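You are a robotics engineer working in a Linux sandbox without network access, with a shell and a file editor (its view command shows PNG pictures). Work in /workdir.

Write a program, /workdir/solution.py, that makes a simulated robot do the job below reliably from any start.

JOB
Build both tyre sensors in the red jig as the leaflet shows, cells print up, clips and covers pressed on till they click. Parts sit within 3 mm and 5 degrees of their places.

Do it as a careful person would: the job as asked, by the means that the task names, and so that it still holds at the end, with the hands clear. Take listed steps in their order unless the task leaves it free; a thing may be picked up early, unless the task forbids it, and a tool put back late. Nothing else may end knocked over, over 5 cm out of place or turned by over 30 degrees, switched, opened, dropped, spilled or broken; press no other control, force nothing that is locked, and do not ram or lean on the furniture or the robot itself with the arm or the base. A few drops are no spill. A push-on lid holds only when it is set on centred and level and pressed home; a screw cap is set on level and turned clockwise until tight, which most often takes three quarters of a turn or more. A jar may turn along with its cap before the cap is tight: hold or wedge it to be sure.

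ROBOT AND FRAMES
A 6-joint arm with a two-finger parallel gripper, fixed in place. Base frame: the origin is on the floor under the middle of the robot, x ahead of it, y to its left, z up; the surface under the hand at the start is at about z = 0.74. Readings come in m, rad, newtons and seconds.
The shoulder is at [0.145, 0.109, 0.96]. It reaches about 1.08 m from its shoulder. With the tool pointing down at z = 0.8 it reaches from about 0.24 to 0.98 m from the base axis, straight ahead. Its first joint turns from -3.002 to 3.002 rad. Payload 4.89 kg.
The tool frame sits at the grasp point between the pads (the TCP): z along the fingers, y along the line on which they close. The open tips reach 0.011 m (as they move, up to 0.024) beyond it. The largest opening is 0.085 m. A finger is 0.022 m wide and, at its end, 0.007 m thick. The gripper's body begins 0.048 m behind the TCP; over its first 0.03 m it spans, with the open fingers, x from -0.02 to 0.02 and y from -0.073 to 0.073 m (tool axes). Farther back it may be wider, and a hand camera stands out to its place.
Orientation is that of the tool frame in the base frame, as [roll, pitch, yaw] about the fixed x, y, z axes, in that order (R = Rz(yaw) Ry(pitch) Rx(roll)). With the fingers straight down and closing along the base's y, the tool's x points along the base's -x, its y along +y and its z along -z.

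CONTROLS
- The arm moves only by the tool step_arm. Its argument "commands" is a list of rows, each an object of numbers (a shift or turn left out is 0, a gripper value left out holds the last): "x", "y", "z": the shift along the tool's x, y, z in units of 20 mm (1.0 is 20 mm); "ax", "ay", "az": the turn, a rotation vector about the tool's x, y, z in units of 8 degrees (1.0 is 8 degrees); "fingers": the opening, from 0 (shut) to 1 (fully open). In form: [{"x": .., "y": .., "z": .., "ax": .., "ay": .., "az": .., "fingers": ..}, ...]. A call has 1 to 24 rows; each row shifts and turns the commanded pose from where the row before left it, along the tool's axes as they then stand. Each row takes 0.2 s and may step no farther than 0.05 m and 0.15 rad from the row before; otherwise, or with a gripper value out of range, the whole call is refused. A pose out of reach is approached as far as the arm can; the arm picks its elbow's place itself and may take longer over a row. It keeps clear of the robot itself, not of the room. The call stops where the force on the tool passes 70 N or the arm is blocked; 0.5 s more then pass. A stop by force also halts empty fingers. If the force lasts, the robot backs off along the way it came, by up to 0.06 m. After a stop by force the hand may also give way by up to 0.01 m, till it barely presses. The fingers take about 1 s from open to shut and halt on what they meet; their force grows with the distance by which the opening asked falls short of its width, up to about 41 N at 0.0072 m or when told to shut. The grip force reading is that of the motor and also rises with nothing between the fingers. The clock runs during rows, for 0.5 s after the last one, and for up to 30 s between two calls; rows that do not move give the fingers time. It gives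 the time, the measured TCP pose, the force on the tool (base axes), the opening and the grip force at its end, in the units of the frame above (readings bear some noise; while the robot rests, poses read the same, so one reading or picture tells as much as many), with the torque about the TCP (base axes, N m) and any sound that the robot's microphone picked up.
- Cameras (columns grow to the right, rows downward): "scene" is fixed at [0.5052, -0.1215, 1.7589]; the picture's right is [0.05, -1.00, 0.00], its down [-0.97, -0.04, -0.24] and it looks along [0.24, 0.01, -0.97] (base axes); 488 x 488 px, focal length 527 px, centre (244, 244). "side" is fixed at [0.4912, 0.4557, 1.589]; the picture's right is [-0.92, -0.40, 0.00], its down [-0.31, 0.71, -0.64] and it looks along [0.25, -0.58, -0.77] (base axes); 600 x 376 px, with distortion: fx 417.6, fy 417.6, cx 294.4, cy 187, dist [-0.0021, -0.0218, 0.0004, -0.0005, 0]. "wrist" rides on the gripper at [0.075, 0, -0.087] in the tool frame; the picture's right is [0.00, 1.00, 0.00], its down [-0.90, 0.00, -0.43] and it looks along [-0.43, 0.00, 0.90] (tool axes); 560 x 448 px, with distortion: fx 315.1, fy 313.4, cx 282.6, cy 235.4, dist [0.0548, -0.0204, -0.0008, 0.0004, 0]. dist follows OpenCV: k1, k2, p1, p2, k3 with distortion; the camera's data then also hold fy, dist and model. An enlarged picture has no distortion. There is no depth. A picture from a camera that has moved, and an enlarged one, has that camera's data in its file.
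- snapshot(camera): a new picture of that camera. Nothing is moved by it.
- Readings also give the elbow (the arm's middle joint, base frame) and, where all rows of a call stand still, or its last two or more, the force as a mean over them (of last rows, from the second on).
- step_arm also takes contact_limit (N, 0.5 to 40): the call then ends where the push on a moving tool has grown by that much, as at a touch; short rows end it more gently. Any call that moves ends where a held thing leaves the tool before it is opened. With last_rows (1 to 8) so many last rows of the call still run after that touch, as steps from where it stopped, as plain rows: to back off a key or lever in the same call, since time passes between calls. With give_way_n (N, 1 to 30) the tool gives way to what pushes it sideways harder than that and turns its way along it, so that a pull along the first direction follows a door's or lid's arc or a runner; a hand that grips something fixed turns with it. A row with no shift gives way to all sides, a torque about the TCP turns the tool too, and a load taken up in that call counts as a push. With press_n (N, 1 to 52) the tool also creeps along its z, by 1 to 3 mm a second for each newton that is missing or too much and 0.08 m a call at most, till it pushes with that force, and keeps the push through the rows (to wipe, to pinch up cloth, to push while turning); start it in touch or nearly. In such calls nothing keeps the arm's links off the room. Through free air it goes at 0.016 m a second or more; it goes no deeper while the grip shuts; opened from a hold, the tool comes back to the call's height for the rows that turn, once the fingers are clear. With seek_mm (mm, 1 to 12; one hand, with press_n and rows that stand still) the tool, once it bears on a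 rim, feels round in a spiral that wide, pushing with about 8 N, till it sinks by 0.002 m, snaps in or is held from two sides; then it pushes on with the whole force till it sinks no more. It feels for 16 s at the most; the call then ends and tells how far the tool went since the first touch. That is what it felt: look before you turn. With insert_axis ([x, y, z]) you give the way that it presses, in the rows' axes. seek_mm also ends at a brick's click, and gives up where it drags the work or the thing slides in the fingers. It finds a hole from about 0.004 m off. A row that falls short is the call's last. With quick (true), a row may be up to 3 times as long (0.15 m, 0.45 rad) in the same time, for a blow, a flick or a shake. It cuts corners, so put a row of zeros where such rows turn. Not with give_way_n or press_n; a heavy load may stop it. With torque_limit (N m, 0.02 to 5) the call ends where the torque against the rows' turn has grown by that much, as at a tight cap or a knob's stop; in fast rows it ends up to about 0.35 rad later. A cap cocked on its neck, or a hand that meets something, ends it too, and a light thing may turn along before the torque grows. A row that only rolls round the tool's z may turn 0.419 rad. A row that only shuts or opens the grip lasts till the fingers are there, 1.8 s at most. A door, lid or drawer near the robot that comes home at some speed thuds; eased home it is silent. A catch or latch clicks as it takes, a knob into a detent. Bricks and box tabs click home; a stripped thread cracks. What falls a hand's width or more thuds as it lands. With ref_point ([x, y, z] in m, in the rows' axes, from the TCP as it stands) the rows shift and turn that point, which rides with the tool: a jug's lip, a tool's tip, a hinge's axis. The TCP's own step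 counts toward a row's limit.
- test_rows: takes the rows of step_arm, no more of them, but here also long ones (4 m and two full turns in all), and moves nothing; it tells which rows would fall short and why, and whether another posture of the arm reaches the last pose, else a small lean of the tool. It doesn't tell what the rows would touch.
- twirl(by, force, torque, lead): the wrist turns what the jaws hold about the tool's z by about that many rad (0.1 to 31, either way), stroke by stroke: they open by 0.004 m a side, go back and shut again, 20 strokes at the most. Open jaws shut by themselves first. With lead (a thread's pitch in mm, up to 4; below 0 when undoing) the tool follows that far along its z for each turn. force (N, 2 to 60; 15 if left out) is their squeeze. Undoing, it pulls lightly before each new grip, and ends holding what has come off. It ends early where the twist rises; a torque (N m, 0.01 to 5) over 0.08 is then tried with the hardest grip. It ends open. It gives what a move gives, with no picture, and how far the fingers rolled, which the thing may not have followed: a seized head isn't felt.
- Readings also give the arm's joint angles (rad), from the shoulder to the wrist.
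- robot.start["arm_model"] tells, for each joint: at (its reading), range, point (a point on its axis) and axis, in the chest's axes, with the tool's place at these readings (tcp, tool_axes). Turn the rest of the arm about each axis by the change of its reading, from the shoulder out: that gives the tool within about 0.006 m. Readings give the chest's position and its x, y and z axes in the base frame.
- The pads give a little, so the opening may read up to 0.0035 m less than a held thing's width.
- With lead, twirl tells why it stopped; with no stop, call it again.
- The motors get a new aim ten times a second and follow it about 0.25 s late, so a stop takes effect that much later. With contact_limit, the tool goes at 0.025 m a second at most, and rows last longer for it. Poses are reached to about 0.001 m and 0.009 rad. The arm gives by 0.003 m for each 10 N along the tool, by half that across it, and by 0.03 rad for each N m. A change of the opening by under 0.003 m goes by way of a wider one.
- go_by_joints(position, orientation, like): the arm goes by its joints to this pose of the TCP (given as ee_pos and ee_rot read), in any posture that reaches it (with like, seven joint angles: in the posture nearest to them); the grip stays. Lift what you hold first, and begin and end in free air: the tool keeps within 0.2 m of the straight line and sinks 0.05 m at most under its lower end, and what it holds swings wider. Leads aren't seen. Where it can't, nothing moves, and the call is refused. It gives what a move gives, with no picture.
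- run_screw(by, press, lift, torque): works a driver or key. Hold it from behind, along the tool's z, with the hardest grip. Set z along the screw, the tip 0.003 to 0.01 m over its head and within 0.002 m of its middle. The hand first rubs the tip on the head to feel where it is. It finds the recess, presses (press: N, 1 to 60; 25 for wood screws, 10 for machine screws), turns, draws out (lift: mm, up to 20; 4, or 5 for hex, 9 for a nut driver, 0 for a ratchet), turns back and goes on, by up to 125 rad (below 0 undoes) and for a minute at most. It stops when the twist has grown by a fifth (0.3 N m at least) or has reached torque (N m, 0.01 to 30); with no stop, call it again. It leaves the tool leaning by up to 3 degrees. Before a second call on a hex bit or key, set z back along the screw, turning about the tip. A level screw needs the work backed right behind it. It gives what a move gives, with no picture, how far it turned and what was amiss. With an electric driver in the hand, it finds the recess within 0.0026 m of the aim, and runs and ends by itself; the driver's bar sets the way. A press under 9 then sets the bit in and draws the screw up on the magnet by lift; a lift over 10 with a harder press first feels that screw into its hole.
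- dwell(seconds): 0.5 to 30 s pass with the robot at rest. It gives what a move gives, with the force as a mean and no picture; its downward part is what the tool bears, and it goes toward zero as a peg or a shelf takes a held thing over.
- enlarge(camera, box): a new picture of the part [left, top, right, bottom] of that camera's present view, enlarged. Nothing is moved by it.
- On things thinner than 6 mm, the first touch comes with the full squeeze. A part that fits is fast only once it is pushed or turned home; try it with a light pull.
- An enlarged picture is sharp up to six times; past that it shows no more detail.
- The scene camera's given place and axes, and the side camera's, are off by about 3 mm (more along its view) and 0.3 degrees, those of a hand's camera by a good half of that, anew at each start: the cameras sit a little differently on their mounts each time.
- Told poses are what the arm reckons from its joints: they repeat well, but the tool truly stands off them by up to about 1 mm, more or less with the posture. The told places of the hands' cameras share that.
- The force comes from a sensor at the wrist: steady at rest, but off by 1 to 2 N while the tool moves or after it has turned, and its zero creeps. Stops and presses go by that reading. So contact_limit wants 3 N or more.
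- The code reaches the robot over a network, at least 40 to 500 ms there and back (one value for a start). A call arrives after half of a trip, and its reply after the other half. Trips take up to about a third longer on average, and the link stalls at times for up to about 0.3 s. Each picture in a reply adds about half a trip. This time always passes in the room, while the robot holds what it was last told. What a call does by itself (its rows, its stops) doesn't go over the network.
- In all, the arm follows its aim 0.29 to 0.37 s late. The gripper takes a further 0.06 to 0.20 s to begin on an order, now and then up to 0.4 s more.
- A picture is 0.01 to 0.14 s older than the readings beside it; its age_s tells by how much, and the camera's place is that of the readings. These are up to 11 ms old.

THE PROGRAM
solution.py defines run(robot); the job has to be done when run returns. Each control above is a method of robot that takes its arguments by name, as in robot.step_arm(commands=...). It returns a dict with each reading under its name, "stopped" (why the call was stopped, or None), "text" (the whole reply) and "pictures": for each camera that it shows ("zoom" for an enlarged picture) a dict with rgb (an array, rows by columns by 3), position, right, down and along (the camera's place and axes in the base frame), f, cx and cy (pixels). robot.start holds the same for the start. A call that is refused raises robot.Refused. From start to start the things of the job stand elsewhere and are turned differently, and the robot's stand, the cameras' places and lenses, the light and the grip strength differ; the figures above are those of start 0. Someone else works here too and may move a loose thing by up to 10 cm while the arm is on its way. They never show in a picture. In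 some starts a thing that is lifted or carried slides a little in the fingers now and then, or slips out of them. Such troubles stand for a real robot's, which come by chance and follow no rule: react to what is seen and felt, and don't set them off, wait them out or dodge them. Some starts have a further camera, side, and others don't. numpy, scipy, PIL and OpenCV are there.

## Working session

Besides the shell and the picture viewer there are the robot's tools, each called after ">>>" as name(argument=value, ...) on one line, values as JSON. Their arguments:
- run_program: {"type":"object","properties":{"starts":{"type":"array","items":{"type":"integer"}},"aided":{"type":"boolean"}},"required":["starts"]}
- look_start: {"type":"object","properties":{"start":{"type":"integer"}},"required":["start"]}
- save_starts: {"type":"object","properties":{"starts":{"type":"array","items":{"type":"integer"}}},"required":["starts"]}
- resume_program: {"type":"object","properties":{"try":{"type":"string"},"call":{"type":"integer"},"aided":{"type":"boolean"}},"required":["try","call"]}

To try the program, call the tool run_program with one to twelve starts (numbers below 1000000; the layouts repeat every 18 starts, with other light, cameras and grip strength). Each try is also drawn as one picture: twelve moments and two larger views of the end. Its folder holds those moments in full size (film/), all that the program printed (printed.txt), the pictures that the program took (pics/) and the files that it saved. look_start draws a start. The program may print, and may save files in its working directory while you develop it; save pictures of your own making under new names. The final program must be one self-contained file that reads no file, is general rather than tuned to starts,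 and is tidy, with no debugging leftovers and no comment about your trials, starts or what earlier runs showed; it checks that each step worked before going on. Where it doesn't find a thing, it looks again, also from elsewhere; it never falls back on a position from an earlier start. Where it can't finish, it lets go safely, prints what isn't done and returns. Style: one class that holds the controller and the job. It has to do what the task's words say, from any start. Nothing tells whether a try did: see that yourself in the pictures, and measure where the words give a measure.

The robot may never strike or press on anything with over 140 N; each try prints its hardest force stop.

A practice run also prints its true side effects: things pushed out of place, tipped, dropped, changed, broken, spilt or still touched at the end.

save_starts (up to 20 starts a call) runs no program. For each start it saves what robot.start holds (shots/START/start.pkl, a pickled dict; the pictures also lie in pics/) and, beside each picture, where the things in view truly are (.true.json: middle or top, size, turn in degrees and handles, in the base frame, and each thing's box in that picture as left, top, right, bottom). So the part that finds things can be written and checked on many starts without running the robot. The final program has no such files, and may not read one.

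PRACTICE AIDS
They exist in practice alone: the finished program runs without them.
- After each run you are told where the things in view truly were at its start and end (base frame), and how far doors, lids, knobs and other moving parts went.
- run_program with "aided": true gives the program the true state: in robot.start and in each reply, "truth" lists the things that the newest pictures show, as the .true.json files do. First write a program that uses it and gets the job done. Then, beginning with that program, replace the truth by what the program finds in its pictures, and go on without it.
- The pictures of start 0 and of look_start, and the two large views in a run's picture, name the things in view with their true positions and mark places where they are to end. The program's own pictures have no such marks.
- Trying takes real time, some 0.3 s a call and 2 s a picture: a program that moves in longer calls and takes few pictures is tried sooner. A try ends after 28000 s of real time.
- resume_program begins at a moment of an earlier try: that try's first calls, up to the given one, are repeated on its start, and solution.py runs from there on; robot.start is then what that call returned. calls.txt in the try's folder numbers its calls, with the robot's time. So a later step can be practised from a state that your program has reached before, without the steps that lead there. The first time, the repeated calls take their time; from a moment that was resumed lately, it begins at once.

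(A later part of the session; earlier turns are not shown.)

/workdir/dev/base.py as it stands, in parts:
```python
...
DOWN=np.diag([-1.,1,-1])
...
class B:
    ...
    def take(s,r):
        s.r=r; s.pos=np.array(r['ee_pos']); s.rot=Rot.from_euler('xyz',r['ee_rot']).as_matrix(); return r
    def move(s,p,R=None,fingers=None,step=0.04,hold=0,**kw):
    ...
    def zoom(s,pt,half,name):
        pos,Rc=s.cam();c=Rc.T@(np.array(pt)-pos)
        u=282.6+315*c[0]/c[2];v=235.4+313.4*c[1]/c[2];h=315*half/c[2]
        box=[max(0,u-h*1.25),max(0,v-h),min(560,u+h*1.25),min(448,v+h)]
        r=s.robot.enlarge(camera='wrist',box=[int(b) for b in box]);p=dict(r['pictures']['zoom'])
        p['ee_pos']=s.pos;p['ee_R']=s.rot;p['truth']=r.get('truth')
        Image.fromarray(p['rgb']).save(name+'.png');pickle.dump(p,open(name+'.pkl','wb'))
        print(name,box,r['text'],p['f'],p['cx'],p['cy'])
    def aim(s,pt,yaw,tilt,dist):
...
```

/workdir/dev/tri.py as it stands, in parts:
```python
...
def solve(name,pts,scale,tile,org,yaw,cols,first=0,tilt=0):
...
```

View /tmp/a.png

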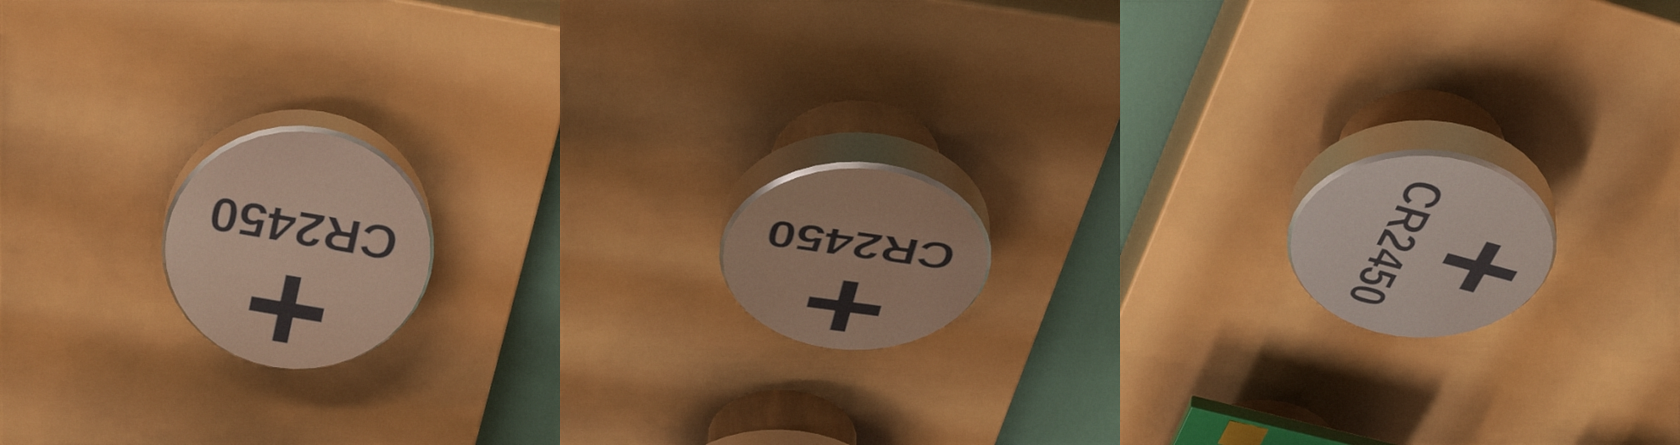

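```bash
cd /workdir; python3 - <<'E'
src=open('dev/tri.py').read().split("solve('shell'")[0]
exec(src)
solve('clip',{
 'topBackL':{0:(346,147),1:(1124,302),2:(602,1016),3:(1017,1096)},
 'topBackR':{0:(627,287),1:(1402,404),2:(462,1196),3:(1147,908)},
 'topFrontL':{0:(293,250),1:(1070,342),2:(502,935),3:(1126,1090)},
 'topFrontR':{0:(572,391),1:(1342,437),2:(359,1120),3:(1256,906)},
 'botBackL':{0:(380,91),1:(1154,157),2:(658,934),3:(962,972)},
 'botBackR':{0:(648,225),1:(1430,262),3:(1086,783)},
 'tongueL':{0:(271,518),1:(1053,403),2:(225,795),3:(1379,993)},
 'tongueR':{0:(372,568),1:(1146,437),2:(177,866),3:(1427,925)},
 'pegR':{1:(1368,203),3:(1070,783)},
 'pegL':{1:(1206,148),3:(997,893)},
 },1.4,(784,623),[0.671,-0.26,0.74],154,2,tilt=-26)
solve('jig',{
 'fA':{0:(307,736),1:(924,745),2:(1541,706)},
 'fB':{0:(378,736),1:(995,745),2:(1567,708)},
 'fC':{0:(378,758),1:(995,761),2:(1553,761)},
 'fD':{0:(307,758),1:(924,761),2:(1529,758)},
 },1.1,(616,492),[0.83,-0.05,0.74],-90,3,first=3) 
solve('jig',{
 'fA':{0:(307,736),1:(924,745),2:(1529,758)},
 'fB':{0:(378,736),1:(995,745),2:(1541,706)},
 'fC':{0:(378,758),1:(995,761),2:(1567,708)},
 'fD':{0:(307,758),1:(924,761),2:(1553,761)},
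 'fAfoot':{0:(309,728),1:(926,731)},
 'lA':{0:(526,810),1:(1140,798),2:(1671,562)},
 'lB':{0:(555,810),1:(1166,798),2:(1759,574)},
 'lC':{0:(549,865),1:(1155,840),2:(1753,596)},
 'rA':{0:(128,809),1:(749,797),2:(1572,861)},
 'rB':{0:(158,809),1:(776,797),2:(1636,866)},
 'rD':{0:(134,863),1:(759,839),2:(1572,877)},
 'b1A':{0:(273,906),1:(893,870)},
 'b1C':{0:(301,927),1:(919,883),2:(1743,810)},
 'b2A':{0:(377,906),1:(990,870)},
 'b2C':{0:(405,927),1:(1015,883),2:(1781,735)},
 'screw':{0:(585,985),1:(1177,921)},
 },1.1,(616,492),[0.83,-0.05,0.74],-90,3,first=3)
import cv2
def rect(f,org,yaw,half,z,ppm):
    p=pickle.load(open(f,'rb'))
    xs=np.arange(-half[0],half[0],1/ppm);ys=np.arange(half[1],-half[1],-1/ppm)
    X,Y=np.meshgrid(xs,ys);Rm=Rot.from_euler('z',yaw,degrees=True).as_matrix()
    P=np.stack([X,Y,0*X],-1)/1e3@Rm.T+[org[0],org[1],z]
    c=(P-p['position'])@np.array([p['right'],p['down'],p['along']]).T
    im=cv2.remap(p['rgb'],(p['cx']+p['f']*c[...,0]/c[...,2]).astype('f4'),(p['cy']+p['f']*c[...,1]/c[...,2]).astype('f4'),cv2.INTER_CUBIC)
    return im
import json
from PIL import Image
p=json.load(open('runs/002_start0/pics/011_zoom.json'));p={k:np.array(v) for k,v in p.items()};p['rgb']=np.array(Image.open('runs/002_start0/pics/011_zoom.png').convert('RGB'));pickle.dump(p,open('/tmp/j.pkl','wb'))
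im=rect('/tmp/j.pkl',(0.83,-0.11),-90,(130,55),0.752,6)
g=im.astype(float);m=(g[...,1]>120)&(g[...,0]>140)&(g[...,2]>120)
n,l,st,c=cv2.connectedComponentsWithStats(m.astype('u1'))
for s,cc in zip(st[1:],c[1:]): 
    if s[4]>100: print(s[2:4]/6,cc[0]/6-130,55-cc[1]/6)
m=(g[...,0]>1.6*g[...,1]);cs=max(cv2.findContours(m.astype('u1'),0,1)[0],key=len);r=cv2.minAreaRect(cs);print(r[0][0]/6-130,55-r[0][1]/6,np.array(r[1])/6,r[2])
Image.fromarray(im).save('/tmp/a.png')
E
```

```text
clip rms 1.1023236987563556 [-0.06 -0.3   0.21 -0.31  0.29  0.21  0.85  0.21  0.16 -0.48 -0.21 -0.58]
   topBackL [11.94  5.79  8.25]
   topBackR [11.89 -9.64  8.38]
   topFrontL [5.42 5.97 8.38]
   topFrontR [ 5.28 -9.57  8.47]
   botBackL [11.95  5.78  0.26]
   botBackR [11.99 -9.68  0.52]
   tongueL [-10.09   1.19   6.34]
   tongueR [-10.15  -4.59   6.33]
   pegR [10.16 -6.54 -2.2 ]
   pegL [10.03  2.55 -2.24]
jig rms 6.634575510915537 [ 3.16  0.37 -4.94 -2.95 -0.24  4.26 -0.21 -0.12  0.68  0.    0.   -0.  ]
   fA [-1.01  1.89  8.07]
   fB [-13.91   0.74  15.03]
   fC [-12.57  -1.96  26.07]
   fD [-0.29 -0.85 19.84]
jig rms 6.558229761904351 [ 0.64 -0.31 -0.43  0.47 -0.47  0.37 -1.11  0.78  0.07  0.    0.   -0.  ]
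   fA [ 0.37 -2.8  16.66]
   fB [-13.83  -2.71  16.38]
   fC [-14.03   2.28  16.17]
   fD [ 0.4   2.1  16.57]
   fAfoot [ 0.11 -2.44 12.95]
   lA [-46.57  15.14  12.99]
   lB [-51.58  23.6   12.1 ]
   lC [-49.53  25.58  20.22]
   rA [37.65 14.6  14.23]
   rB [34.02 23.2   9.57]
   rD [34.55 17.24 23.88]
   b1A [ 7.84 37.49 18.13]
   b1C [ 2.11 41.19 20.55]
   b2A [-14.47  37.5   18.21]
   b2C [-20.08  41.15  20.68]
   screw [-62.12  60.14  17.3 ]
[6.33 7.17] 31.03623188405797 39.858638141246836
[6.17 7.33] 54.08814421588144 39.79982304799823
[6.17 6.83] -80.77504638218923 40.3630179344465
[6.5  6.83] -57.72597434035343 39.9038973614137
[ 5.  14.5] 84.77260981912147 19.69808241534068
[ 5.   14.33] -27.0818763326226 19.567803837953093
[ 6.33 14.5 ] 1.026244952893677 19.674125168236877
[ 6.33 14.5 ] -111.2969176213857 19.088379705400982
[14.33  5.17] -69.2190036383991 -1.6894766302826767
[14.33  5.17] 42.66158984635936 -1.5052772211088836
[2.33 2.17] -123.42813455657492 -17.042813455657495
-11.000020345052079 14.333338419596352 [238.    81.33] 0.0
```

View /tmp/a.png

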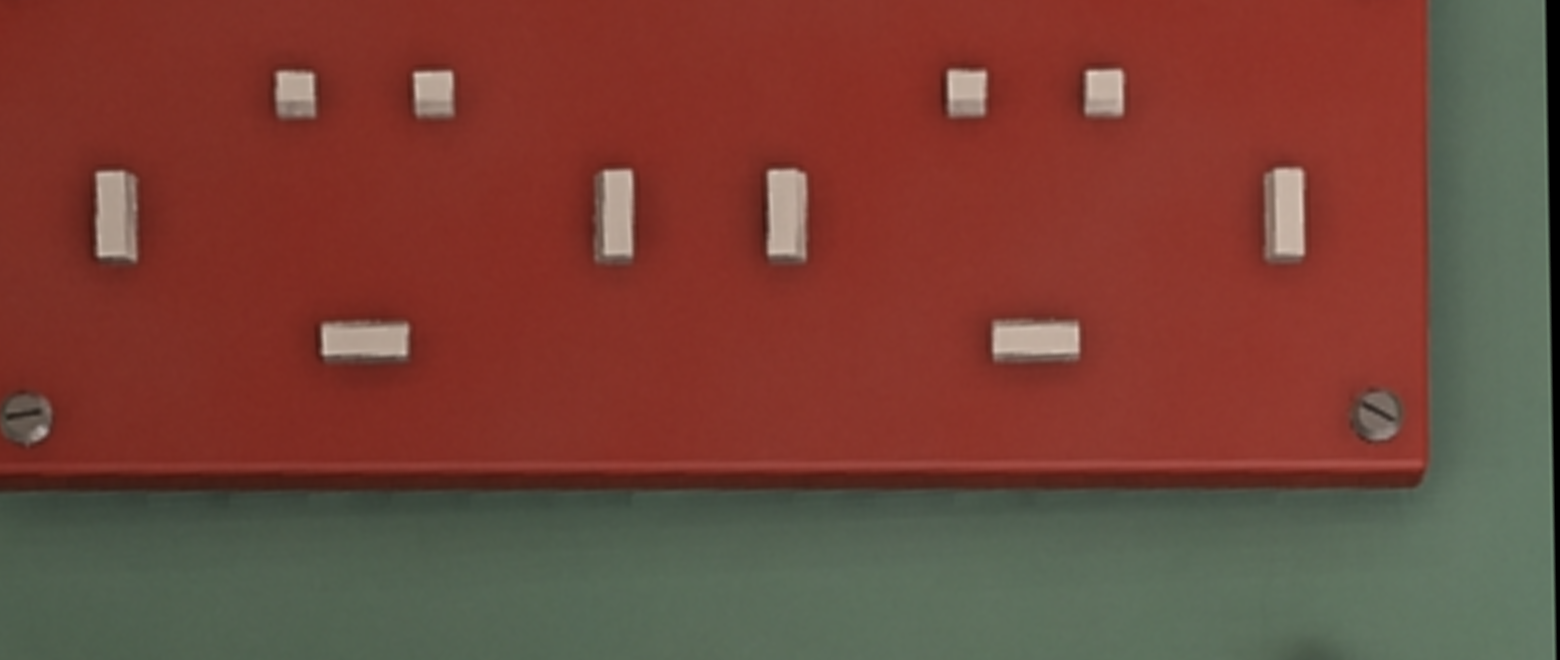

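```bash
cd /workdir; cat > dev/geo.py <<'E'
import numpy as np, cv2
from types import SimpleNamespace as Record
from scipy.spatial.transform import Rotation
MM=1e-3
def frame(p=(0,0,0),rot=None):
    T=np.eye(4);T[:3,3]=p
    if rot is not None:T[:3,:3]=rot
    return T
def turn(axis,deg): return frame(rot=Rotation.from_euler(axis,deg,degrees=True).as_matrix())
def shift(x=0,y=0,z=0): return frame(np.array([x,y,z])*MM)
def inv(T): return frame(-T[:3,:3].T@T[:3,3],T[:3,:3].T)
def apply(T,P): return np.asarray(P)@T[:3,:3].T+T[:3,3]
def unit(v): return v/np.maximum(np.linalg.norm(v,axis=-1,keepdims=True),1e-12)
def ring(length,width,z,radius=0,x=0,y=0,steps=6):
    a,b=length/2-radius,width/2-radius
    pts=[]
    for k,(sx,sy) in enumerate(((1,1),(-1,1),(-1,-1),(1,-1))):
        for t in (np.linspace(0,1,steps+1) if radius else [0]):
            ang=(k+t)*np.pi/2
            pts.append([x+sx*a+radius*np.cos(ang),y+sy*b+radius*np.sin(ang),z])
    return np.array(pts)*MM
def circle(d,z,x=0,y=0,n=32):
    t=np.arange(n)*2*np.pi/n
    return np.c_[x+d/2*np.cos(t),y+d/2*np.sin(t),np.full(n,z)]*MM
def poly(pts,z): return np.c_[np.array(pts,float),np.full(len(pts),z)]*MM
def loft(*rings,pose=np.eye(4),hides=True,skip=()):
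    V=apply(pose,np.array(rings));nx=np.roll(V,-1,1)
    side=unit(np.cross(nx[:-1]-V[:-1],V[1:]-V[:-1]))
    up=np.tile(pose[:3,2],(1,V.shape[1],1))
    faces=np.concatenate([-up,side,up])
    keep=[i for i in range(len(V)) if i not in skip]
    cat=lambda *a:np.concatenate([x.reshape(-1,3) for x in a])
    normals=cat(side,up[0,:1],-up[0,:1]);on=cat(V[:-1],V[-1,:1],V[0,:1])
    return Record(a=cat(V[keep],V[:-1]),b=cat(nx[keep],V[1:]),n1=cat(faces[:-1][keep],side),n2=cat(faces[1:][keep],np.roll(side,1,1)),
      planes=np.c_[normals,(normals*on).sum(1)] if hides else None,corners=cat(V))
def mark(outline,normal=(0,0,1)):
    n=np.tile(np.array(normal,float),(len(outline),1))
    return Record(a=outline,b=np.roll(outline,-1,0),n1=n,n2=0*n,planes=None,corners=outline)
def box(l,w,z0,z1,x=0,y=0,**k): return loft(ring(l,w,z0,0,x,y),ring(l,w,z1,0,x,y),**k)
def model(pieces,spacing=1.0,counts=None):
    a,b,n1,n2=(np.concatenate([getattr(p,k) for p in pieces]) for k in ('a','b','n1','n2'))
    if counts is None: counts=np.maximum(1,np.round(np.linalg.norm(b-a,axis=1)/MM/spacing)).astype(int)
    i=np.repeat(np.arange(len(a)),counts)
    t=np.concatenate([(np.arange(c)+.5)/c for c in counts])[:,None]
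    return Record(points=a[i]+t*(b-a)[i],tangents=unit(b-a)[i],n1=n1[i],n2=n2[i],sharp=((n1*n2).sum(1)<0.9)[i],counts=counts,
       solids=[p.planes for p in pieces if p.planes is not None],corners=np.concatenate([p.corners for p in pieces]))
def hidden(P,eye,solids,grow=-0.05*MM):
    out=np.zeros(len(P),bool)
    for pl in solids:
        d0=P@pl[:,:3].T-pl[:,3]-grow;d1=eye@pl[:,:3].T-pl[:,3]-grow
        with np.errstate(divide='ignore',invalid='ignore'): t=d0/(d0-d1)
        enter=np.where(d0>0,np.where(d1>0,2,t),0).max(1);leave=np.where((d0<=0)&(d1>0),t,1).min(1)
        out|=enter<leave
    return out
def visible(m,eye):
    ray=unit(eye-m.points);f1=(ray*m.n1).sum(1);f2=(ray*m.n2).sum(1)
    return ((np.maximum(f1,f2)>0.02)&(m.sharp|(f1*f2<0)))&~hidden(m.points,eye,m.solids)
def view(p):
    R=np.array([p['right'],p['down'],p['along']]).T;U,_,Vt=np.linalg.svd(R)
    return Record(rgb=p['rgb'],pose=frame(p['position'],U@Vt),f=float(p['f']),c=np.array([p['cx'],p['cy']],float))
def project(v,P):
    c=apply(inv(v.pose),P);return v.c+v.f*c[...,:2]/c[...,2:]
def profile(img,uv,n,ts,half=2):
    tang=np.c_[-n[:,1],n[:,0]];acc=0
    for s in range(-half,half+1):
        q=(uv+tang*s*1.2)[:,None]+n[:,None]*ts[None,:,None]
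        acc=acc+cv2.remap(img,q[...,0].astype('f4'),q[...,1].astype('f4'),cv2.INTER_LINEAR,borderMode=cv2.BORDER_REPLICATE)
    return acc/(2*half+1)
E
cat > dev/dims.py <<'E'
import sys;sys.path.insert(0,'dev')
from geo import *
import pickle,glob
from PIL import Image
from scipy.optimize import least_squares
np.set_printoptions(precision=2,suppress=True,linewidth=150)
def refine(files,build,params,T0,fixed,out,radii=(1.5,1.0,0.6,0.4,0.3,0.25,0.2),spacing=1.0,off0=None,rotsig=1):
    V=[view(pickle.load(open(f,'rb'))) for f in files]
    imgs=[cv2.GaussianBlur(np.sqrt(v.rgb.astype('f4')/255),(0,0),0.8) for v in V]
    names=[k for k in params if k not in fixed];m0=model(build(Record(**params)),spacing)
    x0=np.r_[np.zeros(6),np.zeros(3*len(V)) if off0 is None else off0,[params[k] for k in names]];x=x0.copy()
    def un(x):
        P=dict(params);P.update(zip(names,x[6+3*len(V):]))
        m=model(build(Record(**P)),counts=m0.counts)
        T=T0@frame(x[:3]*MM,Rotation.from_rotvec(np.radians(x[3:6])).as_matrix())
        return m,[frame(-x[6+3*i:9+3*i]*MM)@T for i in range(len(V))]
    for it,r in enumerate(radii):
        m,Ts=un(x);obs=[]
        for v,img,T in zip(V,imgs,Ts):
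            vis=visible(m,apply(inv(T),v.pose[:3,3]));P=apply(T,m.points)
            uv=project(v,P);vis&=(uv>3).all(1)&(uv<np.array(v.rgb.shape[1::-1])-3).all(1)
            tg=unit(project(v,apply(T,m.points+m.tangents*1e-4))-uv);n=np.c_[-tg[:,1],tg[:,0]]
            ppm=v.f*MM/np.linalg.norm(T[:3,3]-v.pose[:3,3]);R=max(r*ppm,2.5)
            ts=np.arange(-np.ceil(R)-1,np.ceil(R)+1.1,.5);pr=profile(img,uv[vis],n[vis],ts)
            g=np.linalg.norm(pr[:,2:]-pr[:,:-2],axis=2);tt=ts[1:-1]
            pk=(g[:,1:-1]>g[:,2:])&(g[:,1:-1]>=g[:,:-2]);sc=pk*np.sqrt(g[:,1:-1])*np.exp(-.5*(tt[1:-1]/R)**2);k=sc.argmax(1)+1;ii=np.arange(len(k))
            a,b,c=g[ii,k-1],g[ii,k],g[ii,k+1];t=tt[k]+.25*(a-c)/np.minimum(a-2*b+c,-1e-9)
            w=np.clip(b/0.02,0,1)*(sc.max(1)>0)
            obs.append((vis,uv[vis]+n[vis]*np.clip(t,-R-2,R+2)[:,None],n[vis],w/ppm))
        def res(x):
            m,Ts=un(x);o=[((project(v,apply(T,m.points[vis]))-q)*n).sum(1)*w/(r*.3) for v,T,(vis,q,n,w) in zip(V,Ts,obs)]
            return np.r_[np.concatenate(o),x[3:5]*rotsig,x[6:6+3*len(V)]*.5,(x-x0)[6+3*len(V):]*(30 if it<2 else .3)]
        x=least_squares(res,x,loss='soft_l1',max_nfev=8).x
    print(out,x[:6],x[6:6+3*len(V)],{k:round(float(a),2) for k,a in zip(names,x[6+3*len(V):])})
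    m,Ts=un(x);ims=[]
    for v,T in zip(V,Ts):
        im=cv2.resize(v.rgb,None,fx=1.5,fy=1.5,interpolation=cv2.INTER_CUBIC);vis=visible(m,apply(inv(T),v.pose[:3,3]))
        for u in project(v,apply(T,m.points[vis])): cv2.circle(im,tuple(np.round(((u+.5)*1.5-.5)*8).astype(int)),8,(0,255,255),-1,cv2.LINE_AA,3)
        ims.append(cv2.copyMakeBorder(im,0,675-im.shape[0],0,840-im.shape[1],0))
    if len(ims)%2: ims.append(ims[0]*0)
    Image.fromarray(np.vstack([np.hstack(ims[i:i+2]) for i in range(0,len(ims),2)])).save(out)
    return x
def shell(p):
    stem=shift(0,p.sy,p.sz)@turn('x',-90+p.sa)
    return [loft(ring(76,p.W,0,p.r),ring(76,p.W,p.h1,p.r),hides=False),
      loft(ring(p.L2,p.W2,p.h1b,p.r2),ring(p.L2,p.W2,p.h2,p.r2),hides=False),
      mark(ring(p.L3,p.W3,p.h2,p.r3)),mark(circle(p.pd,p.hf,p.px)),mark(ring(p.sl,p.sw,p.hf,0,p.sx)),
      mark(ring(p.gl,p.gw,p.h2,0,p.gx,p.gy)),mark(ring(p.gl,p.gw,p.h2,0,p.gx,-p.gy)),
      box(p.bl,p.bw,p.b0,p.b1,0,p.by),loft(circle(p.sd,3,n=16),circle(p.sd,p.sL,n=16),pose=stem,skip=(0,))]
def clip(p):
    return [box(p.L,p.W,0,p.H),box(p.tl,p.tw,p.t0,p.t1,-p.L/2-p.tl/2),loft(ring(p.pl-p.c,p.pw-p.c,-p.ph),ring(p.pl,p.pw,-p.p1),ring(p.pl,p.pw,0),skip=(2,))]
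def board(p):
    o=[(15,-p.a),(15,p.a),(p.b,p.W),(-15,p.W),(-15,-p.W),(p.b,-p.W)]
    return [loft(poly(o,0),poly(o,p.t)),box(p.cl,p.cw,p.t,p.h,p.cx),mark(ring(p.pl,p.pw,p.t,0,p.px,p.py)),mark(ring(p.pl,p.pw,p.t,0,p.px,-p.py)),mark(circle(p.dd,p.h,p.dx,p.dy,12))]
def cell(p):
    return [loft(circle(p.d,p.z0),circle(p.d,5-p.c),circle(p.d2,5))]
def cover(p):
    return [loft(ring(76,p.W,0,p.r),ring(76,p.W,p.h,p.r))]
def jig(p):
    out=[box(240,p.JW,-p.JH,0,0,p.JY)]
    for nx in (-56,56):
        for ang,x,inner,l in ((90,0,p.ex,14),(-90,0,p.ex,14),(180,0,p.ey,14),(0,p.bx,p.ey2,p.bl),(0,-p.bx,p.ey2,p.bl)):
            out.append(loft(ring(l,p.t,0,0,x,inner+p.t/2),ring(l,p.t,p.h0,0,x,inner+p.t/2),ring(l,p.t2,p.h,0,x,inner+p.t-p.t2/2),pose=shift(nx)@turn('z',ang)))
    return out
if __name__=='__main__':
  R='runs/004_start0/';F=lambda n:sorted(glob.glob(R+n+'?.pkl'))
  refine(F('shell'),shell,dict(W=34,r=12,h1=5,h1b=5,h2=8,L2=72,W2=30,r2=10,L3=68,W3=26,r3=8,pd=16,hf=5.2,px=-21,sl=3.8,sw=9.5,sx=-4,gl=12.7,gw=4.4,gx=-5.1,gy=10.8,bl=15,bw=9,b0=0,b1=12,by=23.2,sy=27,sz=8,sa=20,sd=8,sL=38),frame([0.688,-0.09,0.74])@turn('z',179)@shift(-0.7,-25.2,0.4),(),'/tmp/shell.png')
  refine(F('clip'),clip,dict(L=7,W=16,H=8.4,tl=15.2,tw=6,t0=5.3,t1=6,pl=3.2,pw=9,c=1.4,ph=4,p1=2.5),frame([0.671,-0.26,0.74])@turn('z',154)@turn('y',-26)@shift(8.65,-1.85,0.2),('W',),'/tmp/clip.png',radii=(.8,.6,.4,.3,.2,.15,.1),spacing=.5,rotsig=.1)
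  refine(F('board'),board,dict(a=7,b=9.5,W=12.3,t=1.4,cl=14,cw=14,h=8.4,cx=-0.9,pl=4,pw=4,px=-12.4,py=6,dd=2.8,dx=2.1,dy=3),frame([0.875,-0.357,0.76])@turn('z',-101)@shift(-1.15,-.15,1),(),'/tmp/board.png',radii=(.8,.6,.4,.3,.2,.15,.1),spacing=.7)
  refine(F('cell'),cell,dict(d=24.5,d2=23.7,c=.4,z0=0.2),frame([0.883,-0.31,0.76])@turn('z',-101)@shift(-1.15,-.15,1),('d',),'/tmp/cell.png',radii=(1.5,1,.8,.6,.4,.3,.2,.15),rotsig=10)
  refine(F('cover'),cover,dict(W=34,r=12,h=11),frame([0.643,0.052,0.74])@turn('z',118),(),'/tmp/cover.png',radii=(3,2,1,.6,.4,.3,.2),rotsig=10)
  refine(F('jig'),jig,dict(JW=88,JH=12,JY=5,ex=38.6,ey=17.6,ey2=17.6,bx=11.5,bl=6,t=6,t2=4.5,h0=2,h=4),frame([0.83,-0.05,0.753])@turn('z',-90)@shift(56-6.8,20.8),(),'/tmp/jig.png',radii=(2,1.5,1,.8,.6,.4,.3,.3),rotsig=10)
E
time python3 dev/dims.py
```

```text
/tmp/shell.png [-0.44 -0.1  -0.99 -0.13  0.05 -0.28] [-0.05 -0.35  0.21 -0.68 -0.15 -0.14  0.84 -0.57  0.   -0.09  1.24 -0.09] {'W': 34.01, 'r': 12.9, 'h1': 4.96, 'h1b': 5.0, 'h2': 7.95, 'L2': 72.01, 'W2': 30.06, 'r2': 10.96, 'L3': 68.21, 'W3': 26.28, 'r3': 9.14, 'pd': 15.84, 'hf': 5.06, 'px': -20.97, 'sl': 3.88, 'sw': 9.46, 'sx': -3.95, 'gl': 12.9, 'gw': 4.35, 'gx': -5.02, 'gy': 10.8, 'bl': 14.71, 'bw': 9.02, 'b0': 0.41, 'b1': 11.72, 'by': 23.43, 'sy': 27.24, 'sz': 7.61, 'sa': 19.27, 'sd': 8.24, 'sL': 37.06}
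/tmp/clip.png [-1.36  0.07 -1.53 -0.41  0.78 -0.49] [ 0.34 -0.55  0.95 -1.55  0.06 -0.29  1.08 -1.24 -0.71 -0.07  2.36  0.1 ] {'L': 7.02, 'H': 7.99, 'tl': 15.52, 'tw': 6.03, 't0': 5.11, 't1': 5.83, 'pl': 3.66, 'pw': 9.24, 'c': 1.86, 'ph': 3.84, 'p1': 2.56}
/tmp/board.png [ 0.24  1.06 -1.86  0.01  0.43  0.2 ] [ 0.1  -0.57  0.13 -0.46 -0.54 -0.01  0.33  1.29 -0.1 ] {'a': 6.95, 'b': 9.5, 'W': 12.27, 't': 1.54, 'cl': 13.99, 'cw': 13.71, 'h': 8.52, 'cx': -1.03, 'pl': 4.07, 'pw': 4.18, 'px': -12.52, 'py': 6.02, 'dd': 2.52, 'dx': 1.96, 'dy': 3.2}
/tmp/cell.png [-0.25  1.27 -1.46  0.21  0.26 -1.84] [-0.14 -0.52  1.02  0.19  0.01 -0.47 -0.04  0.5  -0.45] {'d2': 24.48, 'c': 0.01, 'z0': 1.29}
/tmp/cover.png [ 0.7  -1.46 -0.78 -0.55 -0.16 -0.54] [ 0.57 -0.07  0.28 -0.58  0.07 -0.28] {'W': 33.69, 'r': 12.85, 'h': 10.73}
/tmp/jig.png [ 0.46  0.17 -1.97 -1.17  0.23 -0.2 ] [ 0.26 -0.51 -0.12 -0.17 -0.62 -0.19 -0.09  1.27  0.31] {'JW': 92.76, 'JH': 12.82, 'JY': 5.91, 'ex': 38.37, 'ey': 17.56, 'ey2': 17.72, 'bx': 11.5, 'bl': 6.2, 't': 6.22, 't2': 4.68, 'h0': 2.01, 'h': 4.16}
real	0m30.962s
user	0m39.558s
sys	0m0.386s
```

View /tmp/shell.png

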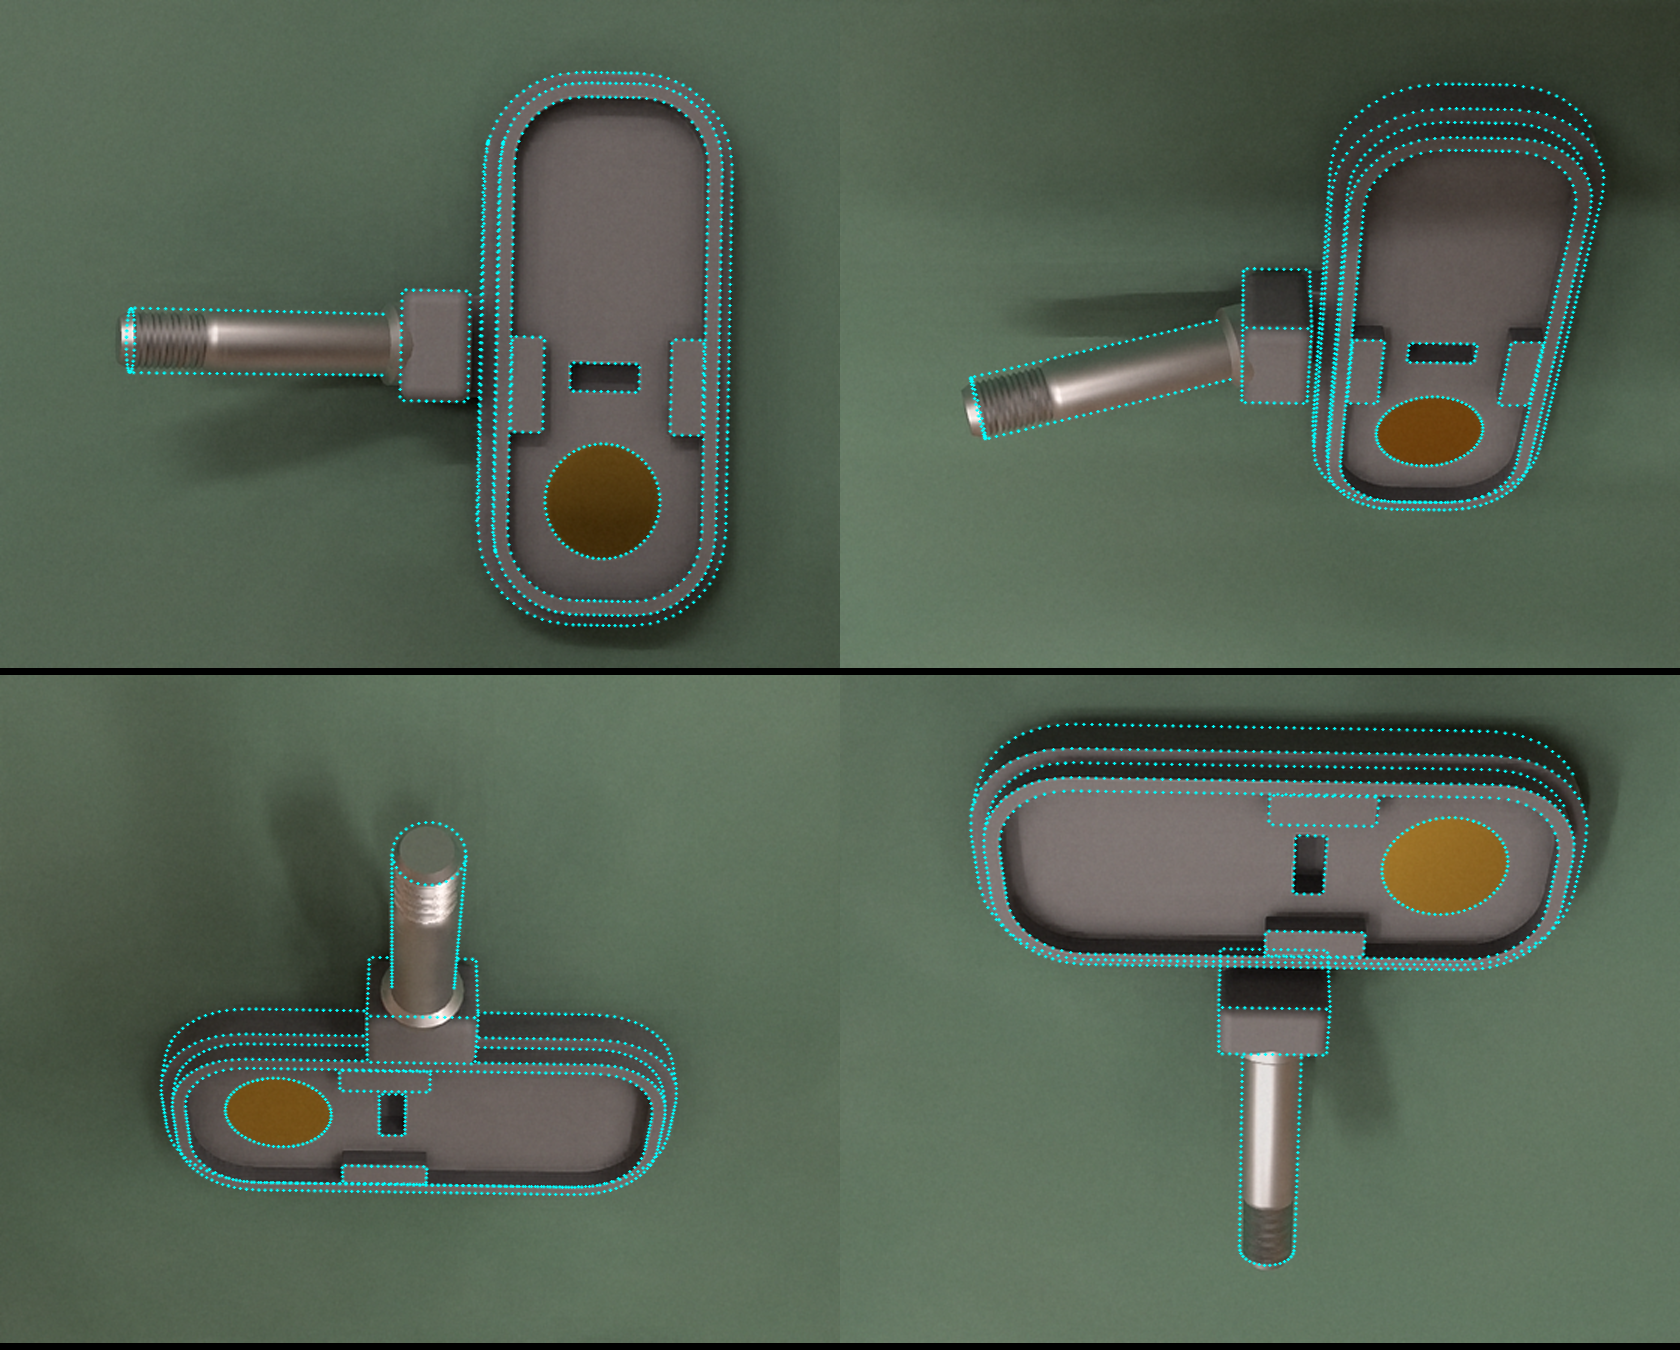

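```bash
cd /workdir
cat > dev/e2.py <<'E'
def run(robot):
    b=B(robot)
    b.move([0.68,-0.42,0.80],DOWN,hold=1)
    for k,f in enumerate((1,0.75,0.5,0.3,0.15,0.0)):
        b.move(b.p,fingers=f,hold=3)
        w=b.r['opening']/2
        b.zoom(b.pos+b.rot@[0,w+0.003,0.008],0.022,f'fr{k}')
        b.zoom(b.pos+b.rot@[0,-w-0.003,0.008],0.022,f'fl{k}')
    for d in ([.3,0,0],[.3,0,0],[-.3,0,0],[0,.3,0],[0,.3,0],[0,-.3,0],[0,0,.3],[0,0,-.3],[0,0,-.3],[1,0,0],[0,0,0],[0,0,0]):
        b.move(b.p+np.array(d)/1e3)
    for f in (0,0.3,0.6,0.9,1):
        b.move([0.68,-0.42,0.775],DOWN,fingers=f,hold=3)
        r=b.move([0.68,-0.42,0.745],step=0.002,contact_limit=4)
        print(r['text'] if f==0 else r['ee_pos'])
        r=b.take(robot.dwell(seconds=0.5));print(r['ee_pos'],r['ft_force'],r['moment'])
        for i in range(3): b.move(b.p+[0,0,0.0005]);print(b.pos)
    b.move([0.68,-0.42,0.80],DOWN,hold=1)
    for p in ([0.95,-0.2,0.80],[1.0,0,0.8],[1.05,0,0.8]):
        d=DOWN.T@(np.array(p)-b.p)/0.02
        print(robot.test_rows(commands=[dict(x=d[0],y=d[1],z=d[2])]))
E
cat dev/base.py dev/e2.py | sed "s/print(name,box,r\['text'\],p\['f'\],p\['cx'\],p\['cy'\])/pass/" > solution.py
```

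```text
(no output)
```

>>> run_program(starts=[0], aided=true)

```text
start 0: the program ran to its end; ended at 72 s after 65 calls; force stops 0; side effects: none; picture: runs/005_start0/film.png
truly, at the start (base frame, m): sensor shell middle [0.688, -0.09, 0.752], turned 179.0 degrees; radio board middle [0.875, -0.357, 0.764], turned -101.0 degrees; button cell middle [0.883, -0.31, 0.762], turned -101.0 degrees; sensor shell middle [0.883, 0.229, 0.752], turned 26.0 degrees; radio board middle [0.916, -0.365, 0.764], turned -101.0 degrees; button cell middle [0.925, -0.317, 0.762], turned -101.0 degrees; contact clip middle [0.767, -0.2, 0.742], turned -89.0 degrees; snap cover middle [0.826, 0.108, 0.746], turned 137.0 degrees; contact clip middle [0.671, -0.26, 0.742], turned 154.0 degrees; snap cover middle [0.643, 0.052, 0.746], turned 118.0 degrees
truly, at the end (base frame, m): sensor shell middle [0.688, -0.09, 0.752], turned 179.0 degrees; radio board middle [0.875, -0.357, 0.764], turned -101.0 degrees; button cell middle [0.883, -0.31, 0.762], turned -101.0 degrees; sensor shell middle [0.883, 0.229, 0.752], turned 26.0 degrees; radio board middle [0.916, -0.365, 0.764], turned -101.0 degrees; button cell middle [0.925, -0.317, 0.762], turned -101.0 degrees; contact clip middle [0.767, -0.2, 0.742], turned -89.0 degrees; snap cover middle [0.826, 0.108, 0.746], turned 137.0 degrees; contact clip middle [0.671, -0.26, 0.742], turned 154.0 degrees; snap cover middle [0.643, 0.052, 0.746], turned 118.0 degrees; small parts stand middle [0.894, -0.365, 0.75], turned -101.0 degrees
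46], 'size': [0.076, 0.034, 0.011], 'yaw': 137.0, 'tilt': 0, 'foot_top_z': [0.74, 0.751]}, {'name': 'contact clip', 'centre': [0.671, -0.26, 0.742], 'size': [0.022, 0.016, 0.012], 'yaw': 154.0, 'tilt': 26, 'foot_top_z': [0.732, 0.753]}, {'name': 'snap cover', 'centre': [0.643, 0.052, 0.746], 'size': [0.076, 0.034, 0.011], 'yaw': 118.0, 'tilt': 0, 'foot_top_z': [0.74, 0.751]}, {'name': 'small parts stand', 'centre': [0.894, -0.365, 0.75], 'size': [0.15, 0.084, 0.02], 'yaw': -101.0, 'tilt': 0, 'foot_top_z': [0.74, 0.76]}], 'pictures': {}}
{'stopped': None, 'text': 'would fall short: row 1 (row 1: joint 3 at its end (1 is at the shoulder); short by 0.106 m and 0.0 rad; no clear posture reaches the last pose from here)', 'would fall short': 'row 1 (row 1: joint 3 at its end (1 is at the shoulder); short by 0.106 m and 0.0 rad; no clear posture reaches the last pose from here)', 'truth': [{'name': 'sensor shell', 'centre': [0.688, -0.09, 0.752], 'size': [0.076, 0.082, 0.024], 'yaw': 179.0, 'tilt': 0, 'foot_top_z': [0.74, 0.764]}, {'name': 'radio board', 'centre': [0.875, -0.357, 0.764], 'size': [0.03, 0.025, 0.009], 'yaw': -101.0, 'tilt': 0, 'foot_top_z': [0.76, 0.769]}, {'name': 'button cell', 'centre': [0.883, -0.31, 0.762], 'size': [0.024, 0.024, 0.005], 'yaw': -101.0, 'tilt': 0, 'foot_top_z': [0.76, 0.765]}, {'name': 'sensor shell', 'centre': [0.883, 0.229, 0.752], 'size': [0.076, 0.082, 0.024], 'yaw': 26.0, 'tilt': 0, 'foot_top_z': [0.74, 0.764]}, {'name': 'radio board', 'centre': [0.916, -0.365, 0.764], 'size': [0.03, 0.025, 0.009], 'yaw': -101.0, 'tilt': 0, 'foot_top_z': [0.76, 0.769]}, {'name': 'button cell', 'centre': [0.925, -0.317, 0.762], 'size': [0.024, 0.024, 0.005], 'yaw': -101.0, 'tilt': 0, 'foot_top_z': [0.76, 0.765]}, {'name': 'contact clip', 'centre': [0.767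, -0.2, 0.742], 'size': [0.022, 0.016, 0.012], 'yaw': -89.0, 'tilt': 26, 'foot_top_z': [0.732, 0.753]}, {'name': 'snap cover', 'centre': [0.826, 0.108, 0.746], 'size': [0.076, 0.034, 0.011], 'yaw': 137.0, 'tilt': 0, 'foot_top_z': [0.74, 0.751]}, {'name': 'contact clip', 'centre': [0.671, -0.26, 0.742], 'size': [0.022, 0.016, 0.012], 'yaw': 154.0, 'tilt': 26, 'foot_top_z': [0.732, 0.753]}, {'name': 'snap cover', 'centre': [0.643, 0.052, 0.746], 'size': [0.076, 0.034, 0.011], 'yaw': 118.0, 'tilt': 0, 'foot_top_z': [0.74, 0.751]}, {'name': 'small parts stand', 'centre': [0.894, -0.365, 0.75], 'size': [0.15, 0.084, 0.02], 'yaw': -101.0, 'tilt': 0, 'foot_top_z': [0.74, 0.76]}], 'pictures': {}}
```

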